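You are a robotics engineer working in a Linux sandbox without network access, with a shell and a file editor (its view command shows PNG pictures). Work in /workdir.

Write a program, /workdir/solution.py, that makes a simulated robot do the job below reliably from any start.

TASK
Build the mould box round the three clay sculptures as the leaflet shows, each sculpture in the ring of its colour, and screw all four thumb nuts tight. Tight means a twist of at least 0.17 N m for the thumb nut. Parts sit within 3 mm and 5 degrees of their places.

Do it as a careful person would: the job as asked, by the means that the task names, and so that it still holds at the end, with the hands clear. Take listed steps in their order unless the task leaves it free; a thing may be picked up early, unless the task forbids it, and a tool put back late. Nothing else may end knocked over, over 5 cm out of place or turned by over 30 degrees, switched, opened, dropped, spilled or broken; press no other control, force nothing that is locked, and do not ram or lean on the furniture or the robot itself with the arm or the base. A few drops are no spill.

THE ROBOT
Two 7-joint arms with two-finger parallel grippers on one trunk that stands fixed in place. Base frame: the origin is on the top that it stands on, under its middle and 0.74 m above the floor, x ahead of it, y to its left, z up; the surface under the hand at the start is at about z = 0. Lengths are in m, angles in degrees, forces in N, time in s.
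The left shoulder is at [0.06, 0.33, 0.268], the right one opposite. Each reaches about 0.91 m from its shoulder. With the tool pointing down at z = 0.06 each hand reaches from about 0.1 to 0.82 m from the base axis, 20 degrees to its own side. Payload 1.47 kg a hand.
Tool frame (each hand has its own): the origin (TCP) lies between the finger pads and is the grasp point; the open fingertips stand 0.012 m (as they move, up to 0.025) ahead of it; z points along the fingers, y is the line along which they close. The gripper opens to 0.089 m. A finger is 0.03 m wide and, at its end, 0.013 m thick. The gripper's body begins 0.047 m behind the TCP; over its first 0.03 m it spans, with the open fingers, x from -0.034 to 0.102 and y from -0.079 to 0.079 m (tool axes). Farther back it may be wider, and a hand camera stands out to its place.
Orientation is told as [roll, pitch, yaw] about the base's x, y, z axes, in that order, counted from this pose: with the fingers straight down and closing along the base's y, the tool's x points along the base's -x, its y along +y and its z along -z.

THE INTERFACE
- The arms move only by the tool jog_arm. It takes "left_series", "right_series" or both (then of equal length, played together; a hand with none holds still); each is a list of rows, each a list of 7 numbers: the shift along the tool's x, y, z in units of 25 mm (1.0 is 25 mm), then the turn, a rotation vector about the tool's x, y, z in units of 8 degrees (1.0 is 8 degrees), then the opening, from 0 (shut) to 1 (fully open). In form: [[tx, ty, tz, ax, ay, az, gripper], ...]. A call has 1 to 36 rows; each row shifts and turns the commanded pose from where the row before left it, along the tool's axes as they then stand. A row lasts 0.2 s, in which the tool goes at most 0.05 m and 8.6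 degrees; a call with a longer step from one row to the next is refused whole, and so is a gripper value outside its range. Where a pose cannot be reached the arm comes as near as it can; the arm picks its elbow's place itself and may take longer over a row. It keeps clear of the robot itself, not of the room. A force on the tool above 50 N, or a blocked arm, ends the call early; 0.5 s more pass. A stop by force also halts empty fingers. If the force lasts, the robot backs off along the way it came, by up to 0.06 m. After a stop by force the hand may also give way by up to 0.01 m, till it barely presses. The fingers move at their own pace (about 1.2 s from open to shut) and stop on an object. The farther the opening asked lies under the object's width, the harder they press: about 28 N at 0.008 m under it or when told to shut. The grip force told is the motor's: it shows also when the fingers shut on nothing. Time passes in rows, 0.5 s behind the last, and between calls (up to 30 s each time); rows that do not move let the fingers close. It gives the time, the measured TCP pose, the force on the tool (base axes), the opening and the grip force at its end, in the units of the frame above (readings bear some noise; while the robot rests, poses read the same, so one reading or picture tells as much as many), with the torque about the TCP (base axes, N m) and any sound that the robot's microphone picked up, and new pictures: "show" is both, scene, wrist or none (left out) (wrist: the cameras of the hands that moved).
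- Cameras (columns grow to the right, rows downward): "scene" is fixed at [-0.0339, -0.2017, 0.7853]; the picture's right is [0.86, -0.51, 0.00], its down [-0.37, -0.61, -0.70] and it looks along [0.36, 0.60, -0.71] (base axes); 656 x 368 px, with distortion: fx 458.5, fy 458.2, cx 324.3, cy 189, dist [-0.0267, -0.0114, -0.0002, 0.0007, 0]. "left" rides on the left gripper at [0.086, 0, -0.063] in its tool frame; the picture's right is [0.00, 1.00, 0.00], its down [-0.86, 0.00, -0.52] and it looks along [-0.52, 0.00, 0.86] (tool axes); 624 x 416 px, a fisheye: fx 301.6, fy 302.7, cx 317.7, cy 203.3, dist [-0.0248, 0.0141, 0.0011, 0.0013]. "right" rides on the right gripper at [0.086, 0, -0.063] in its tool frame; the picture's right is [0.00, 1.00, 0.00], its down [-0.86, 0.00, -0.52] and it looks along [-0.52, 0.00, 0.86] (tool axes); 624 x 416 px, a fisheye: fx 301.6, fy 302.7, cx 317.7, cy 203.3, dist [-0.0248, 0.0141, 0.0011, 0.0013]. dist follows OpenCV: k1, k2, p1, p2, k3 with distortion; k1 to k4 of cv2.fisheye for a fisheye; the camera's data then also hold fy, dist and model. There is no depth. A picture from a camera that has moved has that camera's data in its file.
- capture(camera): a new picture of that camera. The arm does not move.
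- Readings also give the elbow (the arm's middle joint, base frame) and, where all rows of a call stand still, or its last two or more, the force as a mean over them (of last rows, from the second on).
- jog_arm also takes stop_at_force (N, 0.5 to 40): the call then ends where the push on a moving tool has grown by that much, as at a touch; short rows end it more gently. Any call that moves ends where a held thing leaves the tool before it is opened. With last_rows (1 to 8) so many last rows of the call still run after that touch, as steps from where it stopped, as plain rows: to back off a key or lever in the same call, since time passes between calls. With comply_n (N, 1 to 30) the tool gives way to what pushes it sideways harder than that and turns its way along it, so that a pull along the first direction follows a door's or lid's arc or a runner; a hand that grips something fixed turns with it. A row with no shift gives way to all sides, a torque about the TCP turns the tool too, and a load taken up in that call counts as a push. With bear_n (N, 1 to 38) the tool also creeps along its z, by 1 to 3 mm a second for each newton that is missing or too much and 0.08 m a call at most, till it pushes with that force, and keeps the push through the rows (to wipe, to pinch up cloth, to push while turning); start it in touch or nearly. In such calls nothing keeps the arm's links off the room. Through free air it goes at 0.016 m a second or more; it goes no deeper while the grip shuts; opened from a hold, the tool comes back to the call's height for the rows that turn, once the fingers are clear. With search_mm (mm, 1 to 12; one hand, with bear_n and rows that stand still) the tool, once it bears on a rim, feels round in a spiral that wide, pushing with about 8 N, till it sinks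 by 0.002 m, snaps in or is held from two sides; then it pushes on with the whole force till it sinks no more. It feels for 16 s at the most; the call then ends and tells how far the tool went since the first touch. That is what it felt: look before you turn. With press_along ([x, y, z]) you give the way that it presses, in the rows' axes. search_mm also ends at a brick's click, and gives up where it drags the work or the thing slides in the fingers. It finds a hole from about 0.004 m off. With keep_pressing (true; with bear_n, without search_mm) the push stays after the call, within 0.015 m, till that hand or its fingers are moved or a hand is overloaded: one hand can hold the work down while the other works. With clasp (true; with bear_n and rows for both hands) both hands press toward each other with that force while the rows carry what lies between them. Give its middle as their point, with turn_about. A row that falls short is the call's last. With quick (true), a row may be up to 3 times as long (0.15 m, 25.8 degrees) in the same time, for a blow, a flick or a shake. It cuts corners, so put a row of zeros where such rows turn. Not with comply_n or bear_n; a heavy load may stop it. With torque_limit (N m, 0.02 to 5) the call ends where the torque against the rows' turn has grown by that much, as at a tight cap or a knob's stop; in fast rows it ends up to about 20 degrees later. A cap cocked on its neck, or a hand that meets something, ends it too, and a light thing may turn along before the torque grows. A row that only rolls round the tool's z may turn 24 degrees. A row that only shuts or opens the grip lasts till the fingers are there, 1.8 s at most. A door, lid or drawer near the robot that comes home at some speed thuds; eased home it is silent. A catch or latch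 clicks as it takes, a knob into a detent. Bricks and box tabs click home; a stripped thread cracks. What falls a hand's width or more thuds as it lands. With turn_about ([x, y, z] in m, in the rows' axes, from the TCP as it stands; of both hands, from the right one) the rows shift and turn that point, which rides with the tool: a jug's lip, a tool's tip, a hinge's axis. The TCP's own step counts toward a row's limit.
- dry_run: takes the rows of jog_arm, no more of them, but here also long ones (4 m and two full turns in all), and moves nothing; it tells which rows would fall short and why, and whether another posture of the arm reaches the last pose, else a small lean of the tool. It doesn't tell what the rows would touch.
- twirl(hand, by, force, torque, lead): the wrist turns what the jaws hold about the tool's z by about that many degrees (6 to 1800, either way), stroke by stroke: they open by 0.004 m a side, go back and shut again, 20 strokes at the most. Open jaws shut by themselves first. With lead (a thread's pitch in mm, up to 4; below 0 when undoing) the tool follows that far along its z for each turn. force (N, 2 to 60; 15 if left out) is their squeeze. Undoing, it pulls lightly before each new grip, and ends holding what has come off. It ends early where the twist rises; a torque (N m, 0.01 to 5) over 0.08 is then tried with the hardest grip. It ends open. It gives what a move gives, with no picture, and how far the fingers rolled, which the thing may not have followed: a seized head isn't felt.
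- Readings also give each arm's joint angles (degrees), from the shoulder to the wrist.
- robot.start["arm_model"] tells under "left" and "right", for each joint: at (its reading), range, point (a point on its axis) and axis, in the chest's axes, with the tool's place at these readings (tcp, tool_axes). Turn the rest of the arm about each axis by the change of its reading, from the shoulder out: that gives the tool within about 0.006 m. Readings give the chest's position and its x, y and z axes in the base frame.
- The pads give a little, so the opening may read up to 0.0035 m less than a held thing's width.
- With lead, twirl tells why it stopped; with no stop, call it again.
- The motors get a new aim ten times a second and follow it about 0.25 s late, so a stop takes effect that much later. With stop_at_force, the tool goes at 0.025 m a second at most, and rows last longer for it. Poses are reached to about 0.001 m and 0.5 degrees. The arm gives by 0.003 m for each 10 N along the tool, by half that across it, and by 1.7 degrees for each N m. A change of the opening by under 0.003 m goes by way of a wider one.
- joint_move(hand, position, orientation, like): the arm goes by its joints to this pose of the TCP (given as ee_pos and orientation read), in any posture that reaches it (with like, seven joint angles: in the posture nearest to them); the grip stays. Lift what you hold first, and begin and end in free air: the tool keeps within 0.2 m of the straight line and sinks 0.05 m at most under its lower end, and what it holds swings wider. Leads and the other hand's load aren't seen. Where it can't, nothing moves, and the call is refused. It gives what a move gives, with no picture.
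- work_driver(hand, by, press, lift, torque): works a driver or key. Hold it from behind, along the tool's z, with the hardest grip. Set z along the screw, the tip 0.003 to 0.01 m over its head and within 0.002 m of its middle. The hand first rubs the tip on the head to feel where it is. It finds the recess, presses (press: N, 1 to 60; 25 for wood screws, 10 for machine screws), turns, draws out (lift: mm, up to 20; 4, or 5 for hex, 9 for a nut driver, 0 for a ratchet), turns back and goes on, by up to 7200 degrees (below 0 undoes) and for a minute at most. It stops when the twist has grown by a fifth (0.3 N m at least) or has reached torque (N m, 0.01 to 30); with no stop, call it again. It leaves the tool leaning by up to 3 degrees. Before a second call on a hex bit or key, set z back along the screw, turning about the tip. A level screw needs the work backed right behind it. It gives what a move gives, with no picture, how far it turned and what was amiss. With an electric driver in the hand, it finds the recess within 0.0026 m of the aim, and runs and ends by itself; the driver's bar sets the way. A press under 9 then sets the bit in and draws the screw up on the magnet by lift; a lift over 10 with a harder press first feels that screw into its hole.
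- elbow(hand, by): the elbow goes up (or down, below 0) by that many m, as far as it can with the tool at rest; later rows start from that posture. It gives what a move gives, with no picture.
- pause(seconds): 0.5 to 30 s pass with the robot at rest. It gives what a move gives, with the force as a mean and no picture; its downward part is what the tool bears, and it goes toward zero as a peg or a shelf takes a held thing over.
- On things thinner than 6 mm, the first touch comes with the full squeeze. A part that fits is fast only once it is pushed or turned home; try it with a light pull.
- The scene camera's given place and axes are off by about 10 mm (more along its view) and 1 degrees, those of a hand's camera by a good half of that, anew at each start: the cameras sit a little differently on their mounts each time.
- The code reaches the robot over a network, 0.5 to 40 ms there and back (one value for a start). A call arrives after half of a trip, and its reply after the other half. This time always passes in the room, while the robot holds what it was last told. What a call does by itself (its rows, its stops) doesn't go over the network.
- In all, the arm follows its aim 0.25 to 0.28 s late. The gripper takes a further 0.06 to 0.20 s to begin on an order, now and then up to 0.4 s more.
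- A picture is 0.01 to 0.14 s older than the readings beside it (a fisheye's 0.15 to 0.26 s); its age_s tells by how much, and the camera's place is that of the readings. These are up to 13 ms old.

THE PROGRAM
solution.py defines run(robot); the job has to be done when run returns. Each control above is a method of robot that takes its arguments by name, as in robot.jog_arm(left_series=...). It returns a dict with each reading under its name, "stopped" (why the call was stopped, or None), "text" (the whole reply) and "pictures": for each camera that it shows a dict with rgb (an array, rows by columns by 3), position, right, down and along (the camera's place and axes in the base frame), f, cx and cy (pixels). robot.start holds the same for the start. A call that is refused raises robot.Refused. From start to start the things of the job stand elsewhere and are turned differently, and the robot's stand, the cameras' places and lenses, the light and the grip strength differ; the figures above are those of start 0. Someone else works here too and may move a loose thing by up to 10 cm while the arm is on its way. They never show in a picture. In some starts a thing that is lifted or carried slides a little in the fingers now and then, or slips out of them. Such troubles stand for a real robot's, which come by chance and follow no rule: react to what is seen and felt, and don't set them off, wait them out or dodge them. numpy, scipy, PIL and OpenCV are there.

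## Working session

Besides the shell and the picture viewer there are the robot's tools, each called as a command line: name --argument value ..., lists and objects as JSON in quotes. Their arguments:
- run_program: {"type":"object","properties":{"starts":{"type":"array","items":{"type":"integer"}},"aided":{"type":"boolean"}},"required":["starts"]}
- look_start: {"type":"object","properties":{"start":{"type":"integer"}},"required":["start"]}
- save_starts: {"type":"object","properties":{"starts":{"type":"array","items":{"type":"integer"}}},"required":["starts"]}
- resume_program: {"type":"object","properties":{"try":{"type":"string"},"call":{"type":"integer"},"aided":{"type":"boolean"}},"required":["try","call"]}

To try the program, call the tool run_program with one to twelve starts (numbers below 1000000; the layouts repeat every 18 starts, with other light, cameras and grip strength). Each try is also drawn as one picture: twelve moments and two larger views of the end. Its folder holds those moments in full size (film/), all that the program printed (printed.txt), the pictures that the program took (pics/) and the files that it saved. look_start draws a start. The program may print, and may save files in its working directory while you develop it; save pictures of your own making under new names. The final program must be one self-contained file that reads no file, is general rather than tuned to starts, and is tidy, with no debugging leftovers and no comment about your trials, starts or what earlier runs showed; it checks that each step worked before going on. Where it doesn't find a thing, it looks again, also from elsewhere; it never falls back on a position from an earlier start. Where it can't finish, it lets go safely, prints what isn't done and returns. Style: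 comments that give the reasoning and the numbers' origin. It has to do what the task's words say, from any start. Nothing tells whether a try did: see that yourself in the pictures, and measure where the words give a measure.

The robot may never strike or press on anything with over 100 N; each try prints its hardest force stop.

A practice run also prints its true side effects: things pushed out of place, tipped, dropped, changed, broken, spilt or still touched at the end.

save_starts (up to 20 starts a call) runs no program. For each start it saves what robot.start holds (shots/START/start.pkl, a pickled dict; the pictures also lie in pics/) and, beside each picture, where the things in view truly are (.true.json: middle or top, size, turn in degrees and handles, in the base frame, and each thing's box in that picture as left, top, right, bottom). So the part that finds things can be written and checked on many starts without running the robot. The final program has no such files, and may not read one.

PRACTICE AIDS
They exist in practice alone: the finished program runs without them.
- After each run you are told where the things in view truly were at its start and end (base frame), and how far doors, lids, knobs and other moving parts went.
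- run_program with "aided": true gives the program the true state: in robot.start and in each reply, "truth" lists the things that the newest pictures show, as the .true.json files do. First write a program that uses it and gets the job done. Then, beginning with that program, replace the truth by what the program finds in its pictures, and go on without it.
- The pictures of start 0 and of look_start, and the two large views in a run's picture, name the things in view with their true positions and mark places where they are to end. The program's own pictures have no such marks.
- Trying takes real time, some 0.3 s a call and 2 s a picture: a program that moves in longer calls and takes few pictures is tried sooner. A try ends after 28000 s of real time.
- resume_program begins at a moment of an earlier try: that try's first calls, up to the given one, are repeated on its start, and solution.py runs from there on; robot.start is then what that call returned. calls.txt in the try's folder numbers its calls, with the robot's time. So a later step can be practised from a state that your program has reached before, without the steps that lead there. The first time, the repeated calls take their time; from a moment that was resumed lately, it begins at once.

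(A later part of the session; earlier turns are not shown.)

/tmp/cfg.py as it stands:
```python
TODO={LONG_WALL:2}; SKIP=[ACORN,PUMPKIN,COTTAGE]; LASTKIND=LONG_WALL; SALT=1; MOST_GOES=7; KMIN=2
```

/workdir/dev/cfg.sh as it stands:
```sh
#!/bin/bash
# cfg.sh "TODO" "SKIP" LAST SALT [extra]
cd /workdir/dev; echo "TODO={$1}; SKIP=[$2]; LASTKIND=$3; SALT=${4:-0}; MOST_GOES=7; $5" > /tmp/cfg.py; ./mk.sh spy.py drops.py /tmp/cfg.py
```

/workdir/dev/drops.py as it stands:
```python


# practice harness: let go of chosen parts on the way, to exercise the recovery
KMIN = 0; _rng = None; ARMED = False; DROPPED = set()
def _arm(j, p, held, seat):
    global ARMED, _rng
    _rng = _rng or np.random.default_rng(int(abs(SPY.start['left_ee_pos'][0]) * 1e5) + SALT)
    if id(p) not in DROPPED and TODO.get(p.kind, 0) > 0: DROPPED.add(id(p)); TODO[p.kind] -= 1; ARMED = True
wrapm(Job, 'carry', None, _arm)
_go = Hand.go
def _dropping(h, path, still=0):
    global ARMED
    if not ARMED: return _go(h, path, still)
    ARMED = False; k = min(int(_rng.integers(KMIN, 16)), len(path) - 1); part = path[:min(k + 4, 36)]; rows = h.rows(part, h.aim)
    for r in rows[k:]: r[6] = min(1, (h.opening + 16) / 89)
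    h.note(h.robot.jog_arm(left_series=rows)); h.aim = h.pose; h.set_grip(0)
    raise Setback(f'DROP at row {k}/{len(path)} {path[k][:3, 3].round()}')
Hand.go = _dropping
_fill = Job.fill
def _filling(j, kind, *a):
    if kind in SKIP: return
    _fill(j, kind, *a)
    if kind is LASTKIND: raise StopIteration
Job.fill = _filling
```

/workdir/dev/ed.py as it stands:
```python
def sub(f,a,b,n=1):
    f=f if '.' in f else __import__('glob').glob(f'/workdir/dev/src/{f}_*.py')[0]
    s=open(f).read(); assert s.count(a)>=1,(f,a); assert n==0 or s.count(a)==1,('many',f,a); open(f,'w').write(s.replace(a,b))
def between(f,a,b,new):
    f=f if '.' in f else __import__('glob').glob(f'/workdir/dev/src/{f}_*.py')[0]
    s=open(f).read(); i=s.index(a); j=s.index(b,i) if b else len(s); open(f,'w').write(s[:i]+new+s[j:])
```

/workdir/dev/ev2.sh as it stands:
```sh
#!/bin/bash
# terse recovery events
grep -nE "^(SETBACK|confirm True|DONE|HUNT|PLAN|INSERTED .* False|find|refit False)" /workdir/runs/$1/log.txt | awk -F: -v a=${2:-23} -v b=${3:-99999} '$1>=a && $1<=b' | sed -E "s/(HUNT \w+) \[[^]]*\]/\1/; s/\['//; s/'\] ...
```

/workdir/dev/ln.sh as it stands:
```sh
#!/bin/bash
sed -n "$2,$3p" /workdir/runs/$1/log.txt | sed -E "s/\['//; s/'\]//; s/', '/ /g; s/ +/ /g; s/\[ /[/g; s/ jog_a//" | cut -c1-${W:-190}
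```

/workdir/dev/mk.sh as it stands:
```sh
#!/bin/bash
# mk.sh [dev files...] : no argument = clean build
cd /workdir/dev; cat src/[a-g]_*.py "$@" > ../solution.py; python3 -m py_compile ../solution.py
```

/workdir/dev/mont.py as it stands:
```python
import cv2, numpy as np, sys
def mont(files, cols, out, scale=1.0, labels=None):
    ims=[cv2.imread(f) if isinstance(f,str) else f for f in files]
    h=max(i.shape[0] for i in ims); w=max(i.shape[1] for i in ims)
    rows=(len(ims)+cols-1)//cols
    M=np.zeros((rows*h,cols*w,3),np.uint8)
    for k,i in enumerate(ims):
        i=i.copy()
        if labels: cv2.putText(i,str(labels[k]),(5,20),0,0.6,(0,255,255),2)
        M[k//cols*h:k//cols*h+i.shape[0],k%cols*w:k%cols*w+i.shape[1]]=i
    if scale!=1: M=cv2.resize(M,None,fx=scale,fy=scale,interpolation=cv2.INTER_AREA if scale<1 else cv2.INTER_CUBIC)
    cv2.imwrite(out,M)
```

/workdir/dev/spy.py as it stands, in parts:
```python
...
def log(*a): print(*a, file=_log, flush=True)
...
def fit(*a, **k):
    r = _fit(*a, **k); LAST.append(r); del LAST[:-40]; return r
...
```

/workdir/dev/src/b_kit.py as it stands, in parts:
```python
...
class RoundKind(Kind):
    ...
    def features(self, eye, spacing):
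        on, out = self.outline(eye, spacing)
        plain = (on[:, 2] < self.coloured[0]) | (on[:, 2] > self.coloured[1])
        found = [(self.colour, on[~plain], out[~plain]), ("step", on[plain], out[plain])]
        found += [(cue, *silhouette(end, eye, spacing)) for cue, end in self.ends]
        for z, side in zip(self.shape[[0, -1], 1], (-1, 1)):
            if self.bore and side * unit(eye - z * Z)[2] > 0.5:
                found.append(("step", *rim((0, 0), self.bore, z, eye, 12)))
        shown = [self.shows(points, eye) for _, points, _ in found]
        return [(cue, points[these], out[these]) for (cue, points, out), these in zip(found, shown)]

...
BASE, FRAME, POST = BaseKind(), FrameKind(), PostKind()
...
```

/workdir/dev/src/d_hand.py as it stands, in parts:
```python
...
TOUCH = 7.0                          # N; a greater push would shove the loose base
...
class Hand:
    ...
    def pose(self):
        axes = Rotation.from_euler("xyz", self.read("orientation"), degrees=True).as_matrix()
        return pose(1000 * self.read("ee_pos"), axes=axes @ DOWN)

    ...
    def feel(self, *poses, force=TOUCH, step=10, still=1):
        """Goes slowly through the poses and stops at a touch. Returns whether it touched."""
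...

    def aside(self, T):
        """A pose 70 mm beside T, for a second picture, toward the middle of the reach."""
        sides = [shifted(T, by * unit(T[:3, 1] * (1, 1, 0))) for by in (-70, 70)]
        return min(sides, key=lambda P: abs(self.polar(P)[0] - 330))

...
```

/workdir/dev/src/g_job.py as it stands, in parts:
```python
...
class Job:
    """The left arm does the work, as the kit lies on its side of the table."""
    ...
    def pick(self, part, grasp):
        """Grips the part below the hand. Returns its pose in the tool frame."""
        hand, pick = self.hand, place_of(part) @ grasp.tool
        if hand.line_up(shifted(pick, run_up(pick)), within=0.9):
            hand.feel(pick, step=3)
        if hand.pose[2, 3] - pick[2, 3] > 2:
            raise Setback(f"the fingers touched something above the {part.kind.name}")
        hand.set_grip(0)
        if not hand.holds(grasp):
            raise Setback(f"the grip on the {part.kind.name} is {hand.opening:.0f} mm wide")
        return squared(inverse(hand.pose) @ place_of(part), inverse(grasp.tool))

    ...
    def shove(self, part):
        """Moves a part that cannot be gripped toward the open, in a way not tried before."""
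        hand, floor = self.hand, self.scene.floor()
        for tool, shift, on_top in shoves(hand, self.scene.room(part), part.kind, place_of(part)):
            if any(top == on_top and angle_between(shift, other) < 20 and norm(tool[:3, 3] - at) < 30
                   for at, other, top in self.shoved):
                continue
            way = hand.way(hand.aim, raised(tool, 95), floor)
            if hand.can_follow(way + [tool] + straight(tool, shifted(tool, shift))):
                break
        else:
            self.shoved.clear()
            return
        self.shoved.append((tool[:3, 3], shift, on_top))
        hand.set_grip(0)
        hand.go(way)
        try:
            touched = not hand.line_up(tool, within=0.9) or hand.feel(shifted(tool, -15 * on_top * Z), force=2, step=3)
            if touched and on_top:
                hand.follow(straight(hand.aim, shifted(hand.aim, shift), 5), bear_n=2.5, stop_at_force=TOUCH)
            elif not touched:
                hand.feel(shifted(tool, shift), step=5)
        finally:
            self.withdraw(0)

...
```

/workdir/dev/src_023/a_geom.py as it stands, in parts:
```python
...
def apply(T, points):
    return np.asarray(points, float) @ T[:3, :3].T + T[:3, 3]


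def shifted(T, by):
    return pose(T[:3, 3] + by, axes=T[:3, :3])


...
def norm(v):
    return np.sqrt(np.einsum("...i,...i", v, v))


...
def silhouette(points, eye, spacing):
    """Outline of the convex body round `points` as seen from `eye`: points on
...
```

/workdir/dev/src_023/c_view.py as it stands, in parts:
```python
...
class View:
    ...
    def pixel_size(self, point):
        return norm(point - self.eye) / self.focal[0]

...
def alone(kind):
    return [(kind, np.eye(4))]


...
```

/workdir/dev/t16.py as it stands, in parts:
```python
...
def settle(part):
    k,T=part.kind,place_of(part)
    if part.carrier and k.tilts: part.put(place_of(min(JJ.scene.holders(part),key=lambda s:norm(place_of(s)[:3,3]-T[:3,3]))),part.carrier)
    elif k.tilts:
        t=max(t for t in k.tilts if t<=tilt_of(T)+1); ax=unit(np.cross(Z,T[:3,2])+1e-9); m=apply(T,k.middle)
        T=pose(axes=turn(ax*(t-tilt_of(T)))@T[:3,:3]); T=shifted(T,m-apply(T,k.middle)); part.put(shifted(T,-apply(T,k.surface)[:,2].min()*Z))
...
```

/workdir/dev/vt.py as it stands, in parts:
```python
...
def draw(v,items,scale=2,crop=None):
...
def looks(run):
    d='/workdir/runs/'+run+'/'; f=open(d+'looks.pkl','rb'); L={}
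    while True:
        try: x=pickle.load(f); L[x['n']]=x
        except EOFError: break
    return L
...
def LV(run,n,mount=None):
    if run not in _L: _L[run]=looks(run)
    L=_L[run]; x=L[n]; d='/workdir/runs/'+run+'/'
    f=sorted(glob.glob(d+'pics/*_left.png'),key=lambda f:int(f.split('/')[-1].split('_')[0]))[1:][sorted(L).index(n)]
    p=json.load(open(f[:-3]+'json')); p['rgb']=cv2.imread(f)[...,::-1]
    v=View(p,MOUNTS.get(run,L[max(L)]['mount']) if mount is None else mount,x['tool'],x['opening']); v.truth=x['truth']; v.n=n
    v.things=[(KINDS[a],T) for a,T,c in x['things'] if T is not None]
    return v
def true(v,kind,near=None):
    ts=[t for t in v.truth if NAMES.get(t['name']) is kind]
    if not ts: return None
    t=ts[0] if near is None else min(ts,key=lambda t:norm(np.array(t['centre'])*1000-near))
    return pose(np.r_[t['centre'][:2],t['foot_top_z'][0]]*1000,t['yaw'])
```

resume_program --try "024_start0" --call 412 --aided true

```text
start 0: the program ran to its end; ended at 1081 s after 304 calls; force stops 0; side effects: none; picture: runs/025_start0/film.png
truly, at the start (base frame, m): mould box base middle [0.265, 0.44, 0.057], turned -92.0 degrees; clay cottage middle [0.208, 0.282, 0.028], turned -103.0 degrees; clay pumpkin middle [0.102, 0.194, 0.017], turned -81.0 degrees; clay acorn middle [0.168, 0.142, 0.019], turned -71.0 degrees; corner post middle [0.447, 0.272, 0.048], turned -99.0 degrees; corner post middle [0.439, 0.221, 0.048], turned -99.0 degrees; corner post middle [0.431, 0.169, 0.048], turned -99.0 degrees; corner post middle [0.422, 0.118, 0.048], turned -99.0 degrees; short wall middle [0.113, 0.708, 0.045], turned -119.0 degrees; short wall middle [0.15, 0.688, 0.045], turned -119.0 degrees; long wall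 middle [0.187, 0.668, 0.045], turned -119.0 degrees; long wall middle [0.223, 0.648, 0.045], turned -119.0 degrees; clamp frame middle [0.428, 0.682, 0.018], turned -106.0 degrees; pouring funnel middle [0.312, 0.25, 0.039], turned -99.0 degrees; depth pin middle [0.299, 0.171, 0.031], turned -99.0 degrees; thumb nut middle [0.386, 0.288, 0.015], turned -99.0 degrees
truly, at the end (base frame, m): mould box base middle [0.265, 0.44, 0.057], turned -92.0 degrees; clay cottage middle [0.208, 0.282, 0.028], turned -103.0 degrees; clay pumpkin middle [0.102, 0.194, 0.017], turned -81.0 degrees; clay acorn middle [0.168, 0.142, 0.019], turned -71.0 degrees; corner post middle [0.465, 0.358, 0.011], turned -91.0 degrees; corner post middle [0.439, 0.221, 0.048], turned -99.0 degrees; corner post middle [0.431, 0.169, 0.048], turned -99.0 degrees; corner post middle [0.422, 0.118, 0.048], turned -99.0 degrees; short wall middle [0.261, 0.405, 0.026], turned 178.0 degrees; short wall middle [0.265, 0.362, 0.054], turned 178.0 degrees; long wall middle [0.212, 0.444, 0.054], turned -92.0 degrees; long wall middle [0.316, 0.441, 0.054], turned -92.0 degrees; clamp frame middle [0.428, 0.682, 0.018], turned -106.0 degrees; pouring funnel middle [0.312, 0.25, 0.039], turned -99.0 degrees; depth pin middle [0.299, 0.171, 0.031], turned -99.0 degrees; thumb nut middle [0.386, 0.288, 0.015], turned -99.0 degrees
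short wall: the short wall is not seen to sit as it should
long wall: DROP at row 14/19 [355. 515. 234.]
long wall: the fingers touched something above the long wall
long wall: DROP at row 4/19 [188. 670. 213.]
test over
```

```bash
cd /workdir/dev; ls ../runs | tail -2; W=150 ./ev2.sh 025_start0 1 | head -70
```

```text
024_start0
025_start0
14:refit False 0.44/141 pumpkin [101.8 194.6 16.7] t 0.0 | err [-0.2 0.6 -0.3] t 0
29:confirm True 0.88/85 off [-0.1 -0 -0.9]
45:PLAN short wall cost 2.4 goal [382 82 88 -201 0 0] [204 9 97 -191 0 0]
82:!! the short wall unseen
97:confirm True 0.54/81 off [0.1 0.1 -0.3]
113:PLAN short wall cost 2.3 goal [369 76 88 -195 0 0] [204 9 97 -191 0 0]
151:confirm True 0.48/131 off [-0 -0.4 -0.9]
152:DONE True short wall 803s
153:PLAN long wall cost 0.8 goal [357 63 88 -181 0 0] [279 23 97 -115 0 0]
166:!! DROP at row 14/19 [355 515 234]
184:HUNT True long wall [412.8 501.1 2.4] t 90.6 | err [-0.2 0.1 -0.6] t 90
203:HUNT True long wall [413 501.2 2.5] t 89.6 | err [-0 0.2 -0.5] t 90
204:PLAN long wall cost 21.7 AIR [427 32 18 -311 -0 -0] [256 -20 326 -250 0 -0]
213:!! the fingers touched something above the long wall
232:HUNT True long wall [413 501.2 2.4] t 89.7 | err [0 0.2 -0.6] t 90
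251:HUNT True long wall [412.9 501.3 2.4] t 90.3 | err [-0.1 0.3 -0.6] t 90
252:PLAN long wall cost 27.1 AIR [426 32 18 -131 5 -5] [256 -21 326 -69 7 3]
284:PLAN long wall cost 2.1 goal [282 -31 354 -239 -0 -0] [278 23 97 -295 0 0]
336:confirm True 0.85/250 off [-0.7 0.1 -0 ]
337:DONE True long wall 999s
338:PLAN long wall cost 3.4 goal [363 69 88 -188 1 7] [190 37 97 -129 -6 5]
353:!! DROP at row 4/19 [188 670 213]
369:confirm True 0.77/114 off [0.1 0.2 -0.4]
385:PLAN long wall cost 3.4 goal [363 69 88 -188 1 7] [191 37 97 -129 -6 5]
426:confirm True 0.84/214 off [-0.5 0 -0.6]
427:DONE True long wall 1082s
```

```bash
cd /workdir/dev; ./ln.sh 025_start0 204 214 | cut -c1-170; ./ln.sh 025_start0 252 264 | cut -c1-170
```

```text
PLAN long wall cost 21.7 AIR [427. 32. 18. -311. -0. -0. 0.] [256. -20. 326. -250. 0. -0. 0.]
 #144 860s L36 p[423.9 558.9 121.2] o[-0.8 -0.1 81.2] F[-0.1 0.1 -0.6] T-0.01 w88.4 
 #145 861s L2 p[423.8 558.9 121.3] o[-0.8 -0.1 81.3] F[0.1 -0.1 -0.2] T0.0 w88.4 
 #146 capture
refit True 0.99/162 long wall [412.9 501.5 2.5] yaw 81.2 tilt 89.6 | err [-0.1 0.5 -0.5] yaw -99.0 tilt 90
 #147 865s L12 stop_a=7.0 p[421.5 559.1 26. ] o[-0.7 -0.1 81.3] F[0. -0.6 -0.1] T-0.04 w88.4 
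 miss [-0. 0.7 -1.5] [0. -0.3 0.1]
 #148 867s L4 stop_a=7.0 p[422.2 558.1 20.8] o[-0.7 -0.1 81.3] F[0.8 -0.5 0.3] T-0.03 w88.4 
 miss [0.7 -0.3 2.3] [0. -0.3 0.1]
SETBACK the fingers touched something above the long wall
 #149 867s L1 p[422.2 558.1 20.9] o[-0.7 -0.1 81.3] F[-0. -0.2 -0.3] T-0.01 w88.4 
PLAN long wall cost 27.1 AIR [426. 32. 18. -131. 5. -5. 0.] [256. -21. 326. -69. 7. 3. 0.]
 #173 906s L10 p[421.7 553.3 123.6] o[0.7 7.6 -98.6] F[0.3 -0.1 -0.5] T-0.03 w88.4 
 #174 capture
refit True 1.00/191 long wall [412.9 501.2 2.4] yaw -98.8 tilt 90.3 | err [-0.1 0.2 -0.6] yaw -99.0 tilt 90
 #175 911s L12 stop_a=7.0 p[422.2 556. 29.4] o[0.7 7.5 -98.6] F[-0.8 -0.6 0.1] T-0.01 w88.4 
 miss [0.9 -0. 2.3] [-0.1 -0.4 0.1]
 #176 912s L5 stop_a=7.0 p[421. 556.6 18.6] o[0.7 7.5 -98.6] F[-1.5 -0.5 -0.2] T-0.03 w88.4 
 miss [-0.3 0.6 0.5] [-0.1 -0.4 0.1]
 #177 914s L1 p[421.1 556.6 18.8] o[0.7 7.6 -98.6] F[0.2 0.1 0.3] T0.01 w79.5 
 #179 920s L26 p[370.9 239.5 176.9] o[0.3 7.5 -90.1] F[-0.1 -0.4 -0.9] T0.05 w79.5 
 #180 capture
 #182 922s L7 p[300.2 240. 174.8] o[0.2 7.5 -90.1] F[-0.3 -0.4 -0.6] T0.01 w79.5 
 #183 capture
```

```bash
cd /workdir/dev; cat > e7.py <<'EOF'
from ed import *
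sub('g','''            hand.feel(pick, step=3)
        if hand.pose[2, 3] - pick[2, 3] > 2:''','''            hand.settle(pick)
        if hand.pose[2, 3] - pick[2, 3] > 2:''')
sub('d','''    def aside(self, T):''','''    def settle(self, T, force=TOUCH):
        """Goes the last bit down to T, and on if joint friction has left the tool
        high. Returns whether it touched."""
        for _ in range(3):
            if self.feel(T, force=force, step=3):
                return True
            high = self.pose[2, 3] - T[2, 3]
            if high < 1:
                break
            self.aim = shifted(T, high * Z)
        return False

    def aside(self, T):''')
sub('g','hand.feel(shifted(tool, -15 * on_top * Z), force=2, step=3)','hand.settle(shifted(tool, -15 * on_top * Z), 2)')
sub('g','''                hand.feel(shifted(tool, shift), step=5)''','''                hand.feel(shifted(hand.aim, shift), step=5)''')
sub('drops.py','''    _fill(j, kind, *a)
''','''    if FRAME in SKIP: Job.tighten = lambda *a: None
    try: _fill(j, kind, *a)
    except Lost as e: print('LOST', e); log('DONE LOST', e)
''')
EOF
python3 e7.py; ./cfg.sh "NUT:4,FUNNEL:1,PIN:1" "ACORN,PUMPKIN,COTTAGE,POST,SHORT_WALL,LONG_WALL,FRAME" PIN 1 "KMIN=1"
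```

```text
(no output)
```

run_program --starts '[2]' --aided true

```text
start 2: the program ran to its end; ended at 641 s after 414 calls; force stops 0; side effects: none; picture: runs/026_start2/film.png
truly, at the start (base frame, m): mould box base middle [0.268, 0.436, 0.057], turned -97.0 degrees; clay cottage middle [0.167, 0.279, 0.028], turned -82.0 degrees; clay pumpkin middle [0.117, 0.193, 0.017], turned -116.0 degrees; clay acorn middle [0.146, 0.133, 0.019], turned -104.0 degrees; corner post middle [0.403, 0.281, 0.048], turned -84.0 degrees; corner post middle [0.409, 0.23, 0.048], turned -84.0 degrees; corner post middle [0.415, 0.178, 0.048], turned -84.0 degrees; corner post middle [0.421, 0.126, 0.048], turned -84.0 degrees; short wall middle [0.187, 0.649, 0.045], turned -88.0 degrees; short wall middle [0.229, 0.65, 0.045], turned -88.0 degrees; long wall middle [0.271, 0.652, 0.045], turned -88.0 degrees; long wall middle [0.313, 0.653, 0.045], turned -88.0 degrees; clamp frame middle [0.467, 0.68, 0.018], turned -104.0 degrees; pouring funnel middle [0.279, 0.224, 0.039], turned -84.0 degrees; depth pin middle [0.288, 0.145, 0.031], turned -84.0 degrees; thumb nut middle [0.34, 0.28, 0.015], turned -84.0 degrees
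truly, at the end (base frame, m): mould box base middle [0.27, 0.432, 0.057], turned -98.0 degrees; clay cottage middle [0.167, 0.279, 0.028], turned -82.0 degrees; clay pumpkin middle [0.117, 0.193, 0.017], turned -116.0 degrees; clay acorn middle [0.146, 0.133, 0.019], turned -104.0 degrees; corner post middle [0.403, 0.281, 0.048], turned -84.0 degrees; corner post middle [0.408, 0.23, 0.048], turned -84.0 degrees; corner post middle [0.414, 0.178, 0.048], turned -84.0 degrees; corner post middle [0.42, 0.126, 0.048], turned -84.0 degrees; short wall middle [0.187, 0.649, 0.045], turned -88.0 degrees; long wall middle [0.271, 0.652, 0.045], turned -88.0 degrees; long wall middle [0.313, 0.653, 0.045], turned -88.0 degrees; clamp frame middle [0.467, 0.68, 0.018], turned -104.0 degrees; pouring funnel middle [0.43, 0.635, 0.029], turned -65.0 degrees; depth pin middle [0.504, 0.724, 0.021], turned 5.0 degrees; thumb nut middle [0.23, 0.517, 0.114], turned -56.0 degrees; thumb nut middle [0.31, 0.347, 0.114], turned -152.0 degrees
thumb nut: DROP at row 10/11 [320. 282. 182.]
thumb nut: DROP at row 4/11 [347. 224. 167.]
thumb nut: DROP at row 2/19 [353. 168. 125.]
thumb nut: DROP at row 12/39 [369. 203. 189.]
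funnel: DROP at row 13/25 [414. 338. 220.]
depth pin: DROP at row 6/38 [289. 144. 236.]
test over
```

```bash
cd /workdir/dev; W=150 ./ev2.sh 026_start2 | head -90
```

```text
24:PLAN thumb nut cost 6.6 goal [285 -10 40 -179 0 0] [252 5 139 -177 0 0]
37:!! DROP at row 10/11 [320 282 182]
57:HUNT True thumb nut [320.8 282.7 15 ] t 0.0 | err [0.8 -0.3 0 ] t 0
78:HUNT True thumb nut [320.6 282.1 15.4] t 1.8 | err [0.6 -0.9 0.4] t 0
79:PLAN thumb nut cost 11.6 goal [263 -11 38 -118 6 -5] [248 49 136 -175 1 -7]
113:confirm True 1.00/133 off [-0 0.1 0.2]
114:DONE True thumb nut 130s
115:PLAN thumb nut cost 6.7 goal [306 -20 40 -168 0 0] [252 5 139 -177 0 0]
128:!! DROP at row 4/11 [347 224 167]
147:HUNT True thumb nut [330.1 233 19.9] t 90.0
167:HUNT True thumb nut [332.6 232.4 19.9] t 90.0
168:PLAN thumb nut cost 31.4 goal [285 -20 37 -176 1 -7] [253 1 118 -263 82 10]
200:INSERTED thumb nut False [0.2 -0.1 6.2]
227:confirm True 0.76/37 off [-0.1 -0.4 -3.7]
228:DONE True thumb nut 270s
229:PLAN thumb nut cost 6.9 goal [336 -29 40 -160 0 0] [323 32 139 -176 0 0]
252:!! DROP at row 2/19 [353 168 125]
270:HUNT True thumb nut [353 168.7 15 ] t 0.0
289:HUNT True thumb nut [352.9 168.6 15 ] t 0.0
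290:PLAN thumb nut cost 6.0 goal [334 -29 40 -151 0 0] [322 32 139 -175 0 0]
324:confirm True 0.91/140 off [0.2 0.2 0.4]
325:DONE True thumb nut 365s
326:PLAN thumb nut cost 10.4 goal [372 -36 40 -302 0 0] [151 12 139 -216 0 0]
339:!! DROP at row 12/39 [369 203 189]
356:HUNT True thumb nut [370 202.2 15 ] t 0.0
374:HUNT True thumb nut [369.9 201.9 15 ] t 0.0
375:PLAN thumb nut cost 18.7 goal [333 -23 38 -142 5 -6] [153 13 136 -306 -6 4]
413:confirm True 0.86/133 off [-0.4 -0.1 0.2]
414:DONE True thumb nut 463s
415:PLAN funnel cost 0.3 goal [245 -26 75 -178 0 0] [480 40 65 -189 0 0]
428:!! DROP at row 13/25 [414 338 220]
446:HUNT True funnel [416 338.2 27.4] t 0.5 | err [1 -0.8 0.4] t 0
465:HUNT True funnel [415.9 338.7 27.1] t 1.1 | err [0.9 -0.3 0.1] t 0
466:PLAN funnel cost 1.1 goal [356 1 63 -136 1 0] [480 40 65 -174 0 0]
505:confirm True 0.84/126 off [0.6 0.1 0.4]
506:DONE True funnel 552s
507:PLAN depth pin cost 1.3 goal [295 -39 62 -179 0 0] [595 41 52 -190 0 0]
522:!! DROP at row 6/38 [289 144 236]
536:refit False 0.44/131 pumpkin [118.5 192.4 16.7] t 0.0 | err [1.5 -0.6 -0.3] t 0
539:confirm True 1.00/48 off [-0.5 0 -0.6]
555:PLAN depth pin cost 1.3 goal [294 -39 62 -180 0 0] [595 41 52 -190 0 0]
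593:confirm True 0.62/59 off [-0.5 -0 0 ]
594:DONE True depth pin 641s
```

```bash
cd /workdir/dev; ./cfg.sh "ACORN:1,PUMPKIN:1,COTTAGE:1,POST:3,FRAME:1" "SHORT_WALL,LONG_WALL" FRAME 2 "KMIN=2"
```

```text
(no output)
```

run_program --starts '[8]' --aided true

```text
start 8: the program ran to its end; ended at 1473 s after 891 calls; force stops 0; side effects: none; picture: runs/027_start8/film.png
truly, at the start (base frame, m): mould box base middle [0.307, 0.423, 0.057], turned -98.0 degrees; clay cottage middle [0.169, 0.348, 0.028], turned -93.0 degrees; clay pumpkin middle [0.217, 0.186, 0.017], turned -54.0 degrees; clay acorn middle [0.139, 0.214, 0.019], turned -84.0 degrees; corner post middle [0.413, 0.268, 0.048], turned -90.0 degrees; corner post middle [0.413, 0.216, 0.048], turned -90.0 degrees; corner post middle [0.413, 0.164, 0.048], turned -90.0 degrees; corner post middle [0.413, 0.112, 0.048], turned -90.0 degrees; short wall middle [0.121, 0.702, 0.045], turned -103.0 degrees; short wall middle [0.162, 0.693, 0.045], turned -103.0 degrees; long wall middle [0.203, 0.684, 0.045], turned -103.0 degrees; long wall middle [0.244, 0.675, 0.045], turned -103.0 degrees; clamp frame middle [0.424, 0.685, 0.018], turned -110.0 degrees; pouring funnel middle [0.283, 0.225, 0.039], turned -90.0 degrees; depth pin middle [0.283, 0.145, 0.031], turned -90.0 degrees; thumb nut middle [0.35, 0.274, 0.015], turned -90.0 degrees
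truly, at the end (base frame, m): mould box base middle [0.306, 0.423, 0.057], turned -98.0 degrees; clay cottage middle [0.314, 0.46, 0.042], turned -79.0 degrees; clay pumpkin middle [0.285, 0.41, 0.031], turned -120.0 degrees; clay acorn middle [0.322, 0.378, 0.033], turned 134.0 degrees; corner post middle [0.369, 0.492, 0.054], turned 81.0 degrees; corner post middle [0.267, 0.507, 0.054], turned -8.0 degrees; corner post middle [0.347, 0.338, 0.054], turned 82.0 degrees; corner post middle [0.243, 0.353, 0.054], turned 82.0 degrees; long wall middle [0.203, 0.684, 0.045], turned -103.0 degrees; long wall middle [0.244, 0.675, 0.045], turned -103.0 degrees; clamp frame middle [0.307, 0.422, 0.098], turned -98.0 degrees; pouring funnel middle [0.283, 0.225, 0.039], turned -90.0 degrees; depth pin middle [0.283, 0.145, 0.031], turned -90.0 degrees; thumb nut middle [0.35, 0.274, 0.015], turned -90.0 degrees; thumb nut middle [0.35, 0.218, 0.015], turned -90.0 degrees; thumb nut middle [0.35, 0.162, 0.015], turned -90.0 degrees
acorn: DROP at row 2/100 [145. 213. 120.]
pumpkin: DROP at row 14/26 [309. 268. 177.]
cottage: DROP at row 9/26 [253. 311. 192.]
corner post: DROP at row 15/17 [350. 478. 225.]
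corner post: DROP at row 8/20 [418. 280. 226.]
corner post: DROP at row 9/48 [419. 133. 226.]
corner post: no way was found to grip the corner post
clamp frame: DROP at row 10/20 [383. 598. 177.]
test over
```

```bash
cd /workdir/dev; W=150 ./ev2.sh 027_start8 | head -120
```

```text
24:PLAN acorn cost 29.1 REST tilt 0 [145 -54 33 -315 -11 11] [194 79 33 -64 14 6]
38:!! DROP at row 2/100 [145 213 120]
51:refit False 0.32/128 pumpkin [217.7 185.4 16.7] t 0.0 | err [0.7 -0.6 -0.3] t 0
54:HUNT True acorn [82.9 247.9 12.7] t 97.0 | err [0.9 -0.1 0.7] t 97
66:HUNT True acorn [82.9 247.9 12.7] t 97.0 | err [0.9 -0.1 0.7] t 97
67:PLAN acorn cost 35.9 REST tilt 97 [99 -76 33 -179 -0 30] [175 48 33 -273 30 -2]
114:HUNT True acorn [167.7 468.3 12.7] t 97.0 | err [0.7 0.3 0.7] t 97
130:HUNT True acorn [167.4 468.4 12.7] t 97.0 | err [0.4 0.4 0.7] t 97
131:PLAN acorn cost 32.3 REST tilt 15 [176 53 33 -107 -28 9] [176 72 32 -102 51 -11]
187:HUNT True acorn [108.2 502.1 18.6] t 0.0 | err [0.2 0.1 -0.4] t 0
203:HUNT True acorn [108.3 501.9 18.6] t 0.0 | err [0.3 -0.1 -0.4] t 0
204:PLAN acorn cost 13.1 goal [184 75 33 -165 -4 14] [267 11 47 -95 -15 1]
230:INSERTED acorn False [-0.3 -0.1 7.5]
257:confirm True 0.84/122 off [0.3 -0 -0 ]
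258:DONE True acorn 314s
271:HUNT True pumpkin [221.4 186.1 13.4] t 136.0 | err [4.4 0.1 -3.6] t 0
287:HUNT True pumpkin [217.6 185.6 16.3] t 0.0 | err [0.6 -0.4 -0.7] t 0
288:PLAN pumpkin cost 11.5 goal [214 -42 28 -288 -7 2] [238 20 42 -268 -7 -0]
303:!! DROP at row 14/26 [309 268 177]
318:HUNT True pumpkin [307.6 270.3 18.2] t 127.8 | err [-1.4 1.3 -6.8] t 0
334:HUNT True pumpkin [309.7 268.4 24 ] t 0.5 | err [0.7 -0.6 -1 ] t 0
335:PLAN pumpkin cost 12.5 goal [257 -14 36 -142 0 0] [238 19 42 -283 0 0]
367:confirm True 0.75/158 off [0.3 -0 -0.5]
368:DONE True pumpkin 454s
369:PLAN cottage cost 31.4 REST tilt 0 [115 9 42 -185 2 22] [136 -64 42 -176 -2 22]
384:!! DROP at row 9/26 [253 311 192]
399:HUNT True cottage [194.8 189.8 27.4] t 124.9 | err [-0.2 -0.2 0.4] t 124
414:HUNT True cottage [194.8 189.6 27 ] t 125.0 | err [-0.2 -0.4 0 ] t 124
415:PLAN cottage cost 12.2 REST tilt 80 [197 -44 33 -292 -19 7] [146 82 35 -142 -15 20]
464:HUNT True cottage [79 476.6 25 ] t 80.0 | err [1 0.6 1 ] t 80
476:HUNT True cottage [78.7 476.1 25 ] t 80.0 | err [0.7 0.1 1 ] t 80
477:PLAN cottage cost 15.0 REST tilt 80 [152 82 43 -217 9 12] [413 -80 43 -175 -1 15]
519:HUNT True cottage [127.3 -71.8 25 ] t 80.0 | err [2.3 -0.8 1 ] t 80
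534:HUNT True cottage [126.3 -71.6 25 ] t 80.0 | err [1.3 -0.6 1 ] t 80
535:PLAN cottage cost 39.5 REST tilt 24 [409 -82 40 -103 15 12] [192 -81 49 -110 -39 21]
576:HUNT True cottage [99.7 142.7 27.5] t 0.0 | err [0.7 -1.3 -0.5] t 0
591:HUNT True cottage [99.7 143.2 27.5] t 0.0 | err [0.7 -0.8 -0.5] t 0
592:PLAN cottage cost 7.7 goal [192 -77 42 -298 -13 7] [284 27 56 -125 12 -9]
623:INSERTED cottage False [-0.1 -0.4 8.2]
651:confirm True 0.48/191 off [0.2 0.3 0.1]
652:DONE True cottage 839s
653:PLAN corner post cost 2.6 goal [359 -10 83 -80 0 0] [272 41 89 -139 0 0]
666:!! DROP at row 15/17 [350 478 225]
683:HUNT True corner post [349.6 496 24.7] t 89.4 | err [0.6 -1 -0.3] t 90
701:HUNT True corner post [349.7 496.3 24.9] t 90.0 | err [0.7 -0.7 -0.1] t 90
702:PLAN corner post cost 20.3 AIR [350 34 46 -124 -12 9] [274 -49 331 -311 11 -10]
740:PLAN corner post cost 1.9 goal [316 -41 377 -139 0 -0] [349 28 89 -216 0 0]
790:confirm True 0.68/258 off [0.2 -0.2 -0.2]
791:DONE True corner post 1003s
792:PLAN corner post cost 2.7 goal [371 -18 83 -72 0 0] [272 41 89 -139 0 0]
805:!! DROP at row 8/20 [418 280 226]
821:HUNT True corner post [421.5 349.6 10.9] t 90.3 | err [0.5 -0.4 -0.1] t 90
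838:HUNT True corner post [421.2 349.8 10.9] t 89.7 | err [0.2 -0.2 -0.1] t 90
839:PLAN corner post cost 29.2 AIR [352 -0 28 -113 -0 0] [278 -48 327 -132 -0 0]
873:PLAN corner post cost 2.1 goal [318 -41 379 -139 0 -0] [272 41 89 -229 0 0]
925:confirm True 0.86/298 off [0.4 0.2 0.1]
926:DONE True corner post 1160s
927:PLAN corner post cost 3.2 goal [415 -32 83 -238 0 0] [287 1 89 -100 0 0]
944:!! DROP at row 9/48 [419 133 226]
959:HUNT True corner post [440.5 145.3 19.1] t 78.6 | err [0.5 -0.7 0.1] t 101
975:HUNT True corner post [440.4 145.4 18.9] t 100.6 | err [0.4 -0.6 -0.1] t 101
976:!! no way was found to grip the corner post
977:DONE False corner post 1215s
978:PLAN corner post cost 3.3 goal [390 -25 83 -245 0 0] [287 1 89 -100 0 0]
1013:confirm True 0.87/277 off [0.2 0.2 -0.5]
1014:DONE True corner post 1281s
1015:PLAN corner post cost 19.3 AIR [410 -28 45 -309 0 5] [276 -49 332 -311 6 -5]
1047:PLAN corner post cost 7.7 goal [318 -41 378 -319 5 -5] [187 7 89 -195 2 7]
1093:confirm True 0.88/303 off [-0.5 0.5 0.1]
1094:DONE True corner post 1379s
1095:PLAN clamp frame cost 4.0 goal [488 50 41 -159 0 0] [219 27 121 -125 0 0]
1112:!! DROP at row 10/20 [383 598 177]
1126:HUNT True clamp frame [428.6 593.5 15.8] t 7.3 | err [0.6 -0.5 -0.2] t 7
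1138:refit False 0.17/228 trestle [423.1 681.5 7 ] t 0.0
1139:find False 0.83/2639 0.76/1007 0.85/835 0.17/228 trestle
1142:HUNT True clamp frame [428.3 593.5 15.7] t 7.4 | err [0.3 -0.5 -0.3] t 7
1143:PLAN clamp frame cost 4.8 goal [438 42 41 -164 6 5] [219 27 117 -125 0 0]
1184:confirm True 0.85/830 off [0.3 -0.1 -0 ]
1185:DONE True clamp frame 1473s
```

```bash
cd /workdir/dev; cat > t21.py <<'EOF'
from vt import *
import sys
kind=globals()[sys.argv[1]]; ims=[]
for run in sys.argv[2:]:
    L=looks(run); ns=sorted(L); out=[]; first=[n for n in ns if len([1 for a,T,c in L[n]['things'] if T is not None])>15][0]; things=LV(run,first).things; T0=[T for k,T in things if k is kind][0]
    for n in ns[:14]:
        v=LV(run,n); T=true(v,kind)
        if T is None or norm(T[:3,3]-T0[:3,3])>3: continue
        hid=[(k,P) for k,P in things if k is not kind]
        f=fit([v],alone(kind),T,hid,(3,3,0,0,0,1.5),(10,5,3,2))
        if f.points<10: continue
        out.append(f'{f.support:.2f}/{f.points}@{norm(v.eye-T[:3,3]):.0f}')
        if f.support<0.6 and len(ims)<15:
            m=apply(T,kind.middle); h=max(int(kind.size*.6/v.pixel_size(m)),8); ims.append(cv2.resize(draw(v,[(alone(kind),f.pose,hid)],max(2,160//h),(m,h)),(280,280),interpolation=cv2.INTER_AREA))
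    print(run,*out)
mont(ims,5,'../v/a.png')
EOF
python3 t21.py PUMPKIN 027_start8 026_start2 024_start0 022_start5
```

```text
027_start8 0.29/38@638 0.00/37@492 0.50/54@424 0.94/52@343 0.89/57@382 0.93/60@356 0.97/74@243 0.50/54@425 0.00/38@493 0.00/20@635
026_start2 0.00/35@681 0.49/47@585 0.52/50@501 0.83/48@387 0.89/38@425 0.94/51@374 0.52/50@501 0.49/47@584 0.00/35@680 1.00/17@291 0.88/49@360 1.00/18@371
024_start0 0.49/47@670 0.49/47@580 0.53/51@497 0.89/57@392 0.87/54@425 0.91/58@380 0.88/52@440 0.49/47@672 0.49/47@580 0.53/51@497
022_start5 0.50/48@542 0.55/53@459 0.55/53@459 0.50/48@542 0.46/26@656 0.79/42@524 0.81/47@470 0.92/12@425
```

View /workdir/v/a.png

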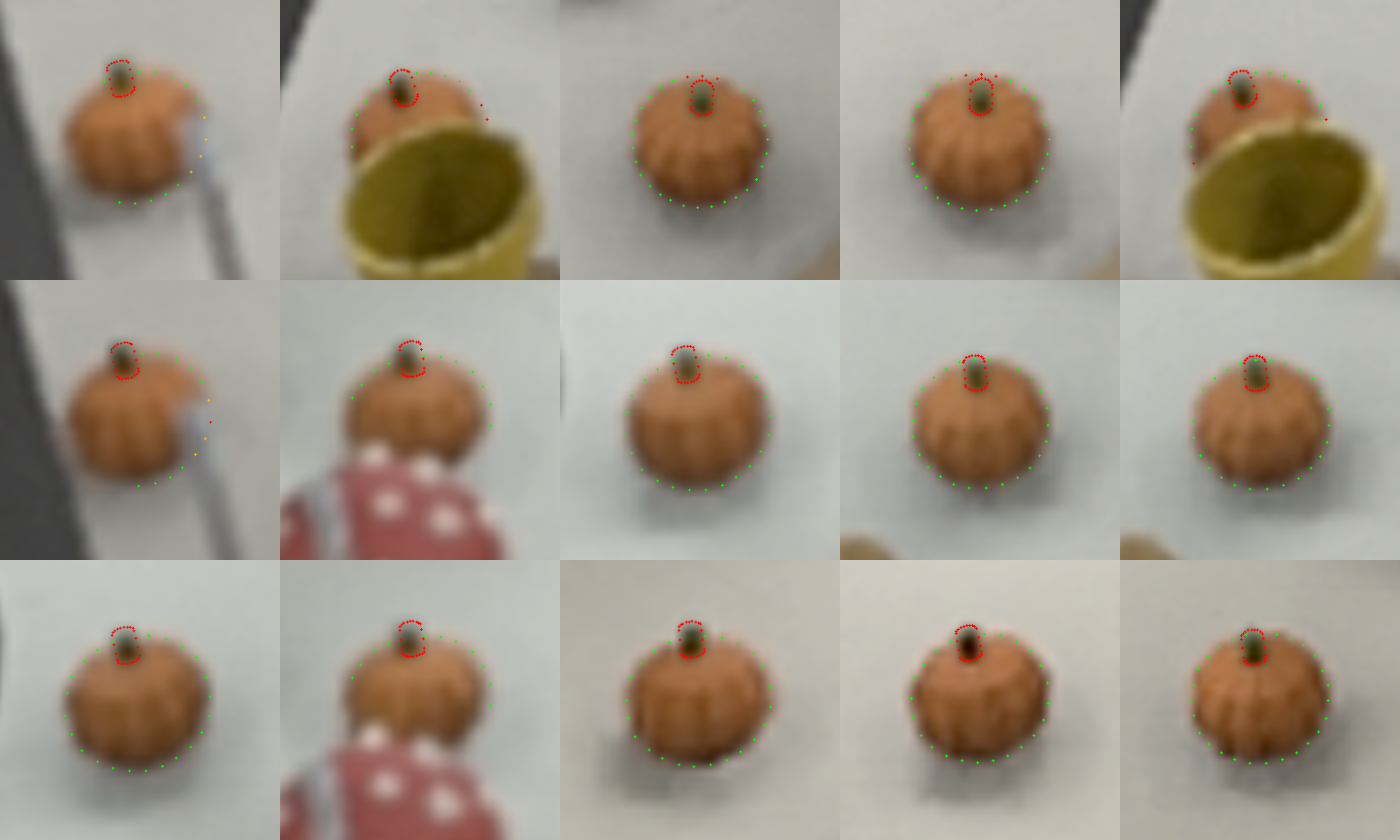

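```bash
cd /workdir/dev; cat > e7.py <<'EOF'
from ed import *
sub('b','''        found += [(cue, *silhouette(end, eye, spacing)) for cue, end in self.ends]
''','''        # The stalk's colour blurs away when it is under four pixels (1.3 spacings) wide.
        found += [(cue, *silhouette(end, eye, spacing)) for cue, end in self.ends if cue != "stalk" or spacing < 3.8]
''')
EOF
python3 e7.py; for k in PUMPKIN ACORN COTTAGE FUNNEL PIN; do echo $k; python3 t21.py $k 027_start8 026_start2 024_start0; done
```

```text
PUMPKIN
027_start8 0.79/14@638 0.00/13@492 0.90/30@424 0.94/52@343 1.00/33@382 0.93/60@356 0.97/74@243 0.90/30@425 0.00/14@493 0.00/11@635
026_start2 0.00/11@681 1.00/23@585 1.00/26@501 1.00/24@387 1.00/14@425 0.94/51@374 1.00/26@501 1.00/23@584 0.00/11@680 1.00/17@291 0.88/49@360 1.00/18@371
024_start0 1.00/23@670 1.00/23@580 1.00/27@497 1.00/33@392 1.00/30@425 0.91/58@380 0.96/28@440 1.00/23@672 1.00/23@580 1.00/27@497
ACORN
027_start8 1.00/24@634 1.00/25@536 1.00/29@474 1.00/37@370 1.00/34@398 1.00/39@358 0.88/56@209
026_start2 1.00/24@721 1.00/29@461 1.00/33@411 1.00/28@462 1.00/32@417 1.00/36@372 1.00/28@461 1.00/24@720 1.00/38@353 1.00/36@381
024_start0 1.00/24@693 1.00/30@440 1.00/35@394 1.00/30@441 1.00/33@408 1.00/32@411 1.00/24@694 1.00/30@440 1.00/31@428 1.00/30@446
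COTTAGE
027_start8 0.86/57@524 0.76/58@492 0.84/57@536 0.84/45@260 0.68/50@303 0.78/80@310 0.62/101@269 0.59/108@250 0.88/56@537 0.68/57@493 0.84/58@522 0.71/112@256
026_start2 0.68/50@599 0.83/53@527 0.75/55@518 0.77/88@315 0.72/86@345 0.71/90@304 0.81/57@331 0.75/55@518 0.83/53@526 0.68/50@598 0.76/100@272 0.80/82@321 0.69/72@310
024_start0 0.83/41@571 0.86/57@482 0.88/57@490 0.68/94@291 0.74/93@324 0.73/91@299 0.84/88@328 0.90/41@572 0.88/57@482 0.86/57@490 0.69/84@286 0.88/16@340 0.53/15@340
FUNNEL
027_start8 0.95/39@430 0.88/41@412 0.86/59@284 0.80/49@327 0.87/38@312 0.83/36@272 0.93/41@413 0.90/39@431
026_start2 0.97/31@457 0.92/39@434 0.86/56@295 1.00/23@357 0.81/37@345 0.90/39@242 0.95/39@434 0.97/31@456 0.54/59@217 0.83/72@244 0.94/65@262
024_start0 0.93/41@416 0.74/39@431 0.89/44@275 0.88/64@256 0.95/41@415 0.79/39@431 0.91/58@281 0.84/55@304
PIN
027_start8 1.00/24@373 0.75/16@390 0.76/17@376 0.93/28@284 1.00/24@374
026_start2 1.00/24@483 1.00/24@392 0.75/16@409 0.97/31@261 1.00/24@392 1.00/24@483 1.00/32@259 1.00/27@304
024_start0 0.00/11@451 1.00/24@391 0.00/11@385 1.00/24@303 0.00/11@450 1.00/24@391 1.00/24@331 1.00/24@364Traceback (most recent call last):
  File "/workdir/dev/t21.py", line 16, in <module>
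    mont(ims,5,'../v/a.png')
    ~~~~^^^^^^^^^^^^^^^^^^^^
  File "/workdir/dev/mont.py", line 4, in mont
    h=max(i.shape[0] for i in ims); w=max(i.shape[1] for i in ims)
ValueError: max() iterable argument is empty
```

```bash
cd /workdir/dev; ./mk.sh spy.py
```

```text
(no output)
```

run_program --starts '[27,35,25]' --aided true

```text
start 27: the program ran to its end; ended at 1298 s after 752 calls; force stops 0; side effects: none; picture: runs/028_start27/film.png
truly, at the start (base frame, m): mould box base middle [0.268, 0.444, 0.057], turned -91.0 degrees; clay cottage middle [0.184, 0.284, 0.028], turned -97.0 degrees; clay pumpkin middle [0.152, 0.169, 0.017], turned -94.0 degrees; clay acorn middle [0.071, 0.192, 0.019], turned -68.0 degrees; corner post middle [0.453, 0.298, 0.048], turned -87.0 degrees; corner post middle [0.455, 0.246, 0.048], turned -87.0 degrees; corner post middle [0.458, 0.195, 0.048], turned -87.0 degrees; corner post middle [0.461, 0.143, 0.048], turned -87.0 degrees; short wall middle [0.124, 0.659, 0.045], turned -72.0 degrees; short wall middle [0.164, 0.672, 0.045], turned -72.0 degrees; long wall middle [0.204, 0.685, 0.045], turned -72.0 degrees; long wall middle [0.244, 0.699, 0.045], turned -72.0 degrees; clamp frame middle [0.374, 0.742, 0.018], turned -96.0 degrees; pouring funnel middle [0.325, 0.248, 0.039], turned -87.0 degrees; depth pin middle [0.329, 0.169, 0.031], turned -87.0 degrees; thumb nut middle [0.389, 0.301, 0.015], turned -87.0 degrees
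truly, at the end (base frame, m): mould box base middle [0.269, 0.442, 0.057], turned -92.0 degrees; clay cottage middle [0.272, 0.48, 0.042], turned -156.0 degrees; clay pumpkin middle [0.248, 0.427, 0.031], turned 2.0 degrees; clay acorn middle [0.289, 0.4, 0.033], turned 118.0 degrees; corner post middle [0.22, 0.522, 0.054], turned -93.0 degrees; corner post middle [0.323, 0.518, 0.054], turned 177.0 degrees; corner post middle [0.214, 0.366, 0.054], turned -2.0 degrees; corner post middle [0.317, 0.362, 0.054], turned 88.0 degrees; short wall middle [0.266, 0.364, 0.054], turned 178.0 degrees; short wall middle [0.272, 0.52, 0.054], turned 178.0 degrees; long wall middle [0.321, 0.44, 0.054], turned -92.0 degrees; long wall middle [0.217, 0.444, 0.054], turned -92.0 degrees; clamp frame middle [0.268, 0.442, 0.098], turned -93.0 degrees; pouring funnel middle [0.24, 0.392, 0.109], turned -49.0 degrees; depth pin middle [0.297, 0.492, 0.101], turned -32.0 degrees; thumb nut middle [0.324, 0.518, 0.109], turned -58.0 degrees
The mould box is built.

start 35: the program ran to its end; ended at 1234 s after 730 calls; force stops 0; side effects: none; picture: runs/028_start35/film.png
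truly, at the start (base frame, m): mould box base middle [0.269, 0.431, 0.057], turned -80.0 degrees; clay cottage middle [0.209, 0.251, 0.028], turned -76.0 degrees; clay pumpkin middle [0.088, 0.221, 0.017], turned -99.0 degrees; clay acorn middle [0.088, 0.164, 0.019], turned -64.0 degrees; corner post middle [0.416, 0.267, 0.048], turned -92.0 degrees; corner post middle [0.415, 0.215, 0.048], turned -92.0 degrees; corner post middle [0.413, 0.163, 0.048], turned -92.0 degrees; corner post middle [0.412, 0.111, 0.048], turned -92.0 degrees; short wall middle [0.177, 0.713, 0.045], turned -117.0 degrees; short wall middle [0.214, 0.693, 0.045], turned -117.0 degrees; long wall middle [0.252, 0.674, 0.045], turned -117.0 degrees; long wall middle [0.289, 0.655, 0.045], turned -117.0 degrees; clamp frame middle [0.504, 0.669, 0.018], turned -72.0 degrees; pouring funnel middle [0.285, 0.228, 0.039], turned -92.0 degrees; depth pin middle [0.283, 0.148, 0.031], turned -92.0 degrees; thumb nut middle [0.354, 0.275, 0.015], turned -92.0 degrees
truly, at the end (base frame, m): mould box base middle [0.268, 0.43, 0.057], turned -80.0 degrees; clay cottage middle [0.264, 0.468, 0.042], turned -96.0 degrees; clay pumpkin middle [0.252, 0.411, 0.031], turned -34.0 degrees; corner post middle [0.305, 0.516, 0.054], turned -173.0 degrees; corner post middle [0.203, 0.497, 0.054], turned -79.0 degrees; corner post middle [0.232, 0.344, 0.054], turned 5.0 degrees; corner post middle [0.334, 0.363, 0.054], turned 99.0 degrees; short wall middle [0.254, 0.507, 0.054], turned -169.0 degrees; short wall middle [0.283, 0.353, 0.054], turned -169.0 degrees; long wall middle [0.319, 0.439, 0.054], turned -79.0 degrees; long wall middle [0.218, 0.421, 0.054], turned -79.0 degrees; clamp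 frame middle [0.269, 0.43, 0.098], turned -80.0 degrees; pouring funnel middle [0.253, 0.374, 0.109], turned -64.0 degrees; depth pin middle [0.285, 0.485, 0.101], turned -19.0 degrees; thumb nut middle [0.231, 0.344, 0.109], turned -90.0 degrees; thumb nut middle [0.334, 0.363, 0.109], turned -96.0 degrees
acorn: the fingers touched something above the acorn
The mould box is built.

start 25: the program ran to its end; ended at 3 s after 2 calls; force stops 0; side effects: none; picture: runs/028_start25/film.png
truly, at the start (base frame, m): mould box base middle [0.31, 0.431, 0.057], turned -96.0 degrees; clay cottage middle [0.165, 0.304, 0.028], turned -97.0 degrees; clay pumpkin middle [0.214, 0.175, 0.017], turned -104.0 degrees; clay acorn middle [0.143, 0.193, 0.019], turned -85.0 degrees; corner post middle [0.441, 0.283, 0.048], turned -90.0 degrees; corner post middle [0.442, 0.231, 0.048], turned -90.0 degrees; corner post middle [0.442, 0.179, 0.048], turned -90.0 degrees; corner post middle [0.442, 0.127, 0.048], turned -90.0 degrees; short wall middle [0.13, 0.681, 0.045], turned -84.0 degrees; short wall middle [0.172, 0.686, 0.045], turned -84.0 degrees; long wall middle [0.214, 0.69, 0.045], turned -84.0 degrees; long wall middle [0.256, 0.694, 0.045], turned -84.0 degrees; clamp frame middle [0.449, 0.686, 0.018], turned -60.0 degrees; pouring funnel middle [0.312, 0.238, 0.039], turned -90.0 degrees; depth pin middle [0.312, 0.158, 0.031], turned -90.0 degrees; thumb nut middle [0.378, 0.288, 0.015], turned -90.0 degrees
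truly, at the end (base frame, m): mould box base middle [0.31, 0.431, 0.057], turned -96.0 degrees; clay cottage middle [0.165, 0.304, 0.028], turned -97.0 degrees; clay pumpkin middle [0.214, 0.175, 0.017], turned -104.0 degrees; clay acorn middle [0.143, 0.193, 0.019], turned -85.0 degrees; corner post middle [0.441, 0.283, 0.048], turned -90.0 degrees; corner post middle [0.442, 0.231, 0.048], turned -90.0 degrees; corner post middle [0.442, 0.179, 0.048], turned -90.0 degrees; corner post middle [0.442, 0.127, 0.048], turned -90.0 degrees; short wall middle [0.13, 0.681, 0.045], turned -84.0 degrees; short wall middle [0.172, 0.686, 0.045], turned -84.0 degrees; long wall middle [0.214, 0.69, 0.045], turned -84.0 degrees; long wall middle [0.256, 0.694, 0.045], turned -84.0 degrees; clamp frame middle [0.449, 0.686, 0.018], turned -60.0 degrees; pouring funnel middle [0.312, 0.238, 0.039], turned -90.0 degrees; depth pin middle [0.312, 0.158, 0.031], turned -90.0 degrees; thumb nut middle [0.378, 0.288, 0.015], turned -90.0 degrees
Stopped, as out of reach. Not done: acorn, pumpkin, cottage, corner post, short wall, long wall, clamp frame, thumb nut, funnel, depth pin.
```

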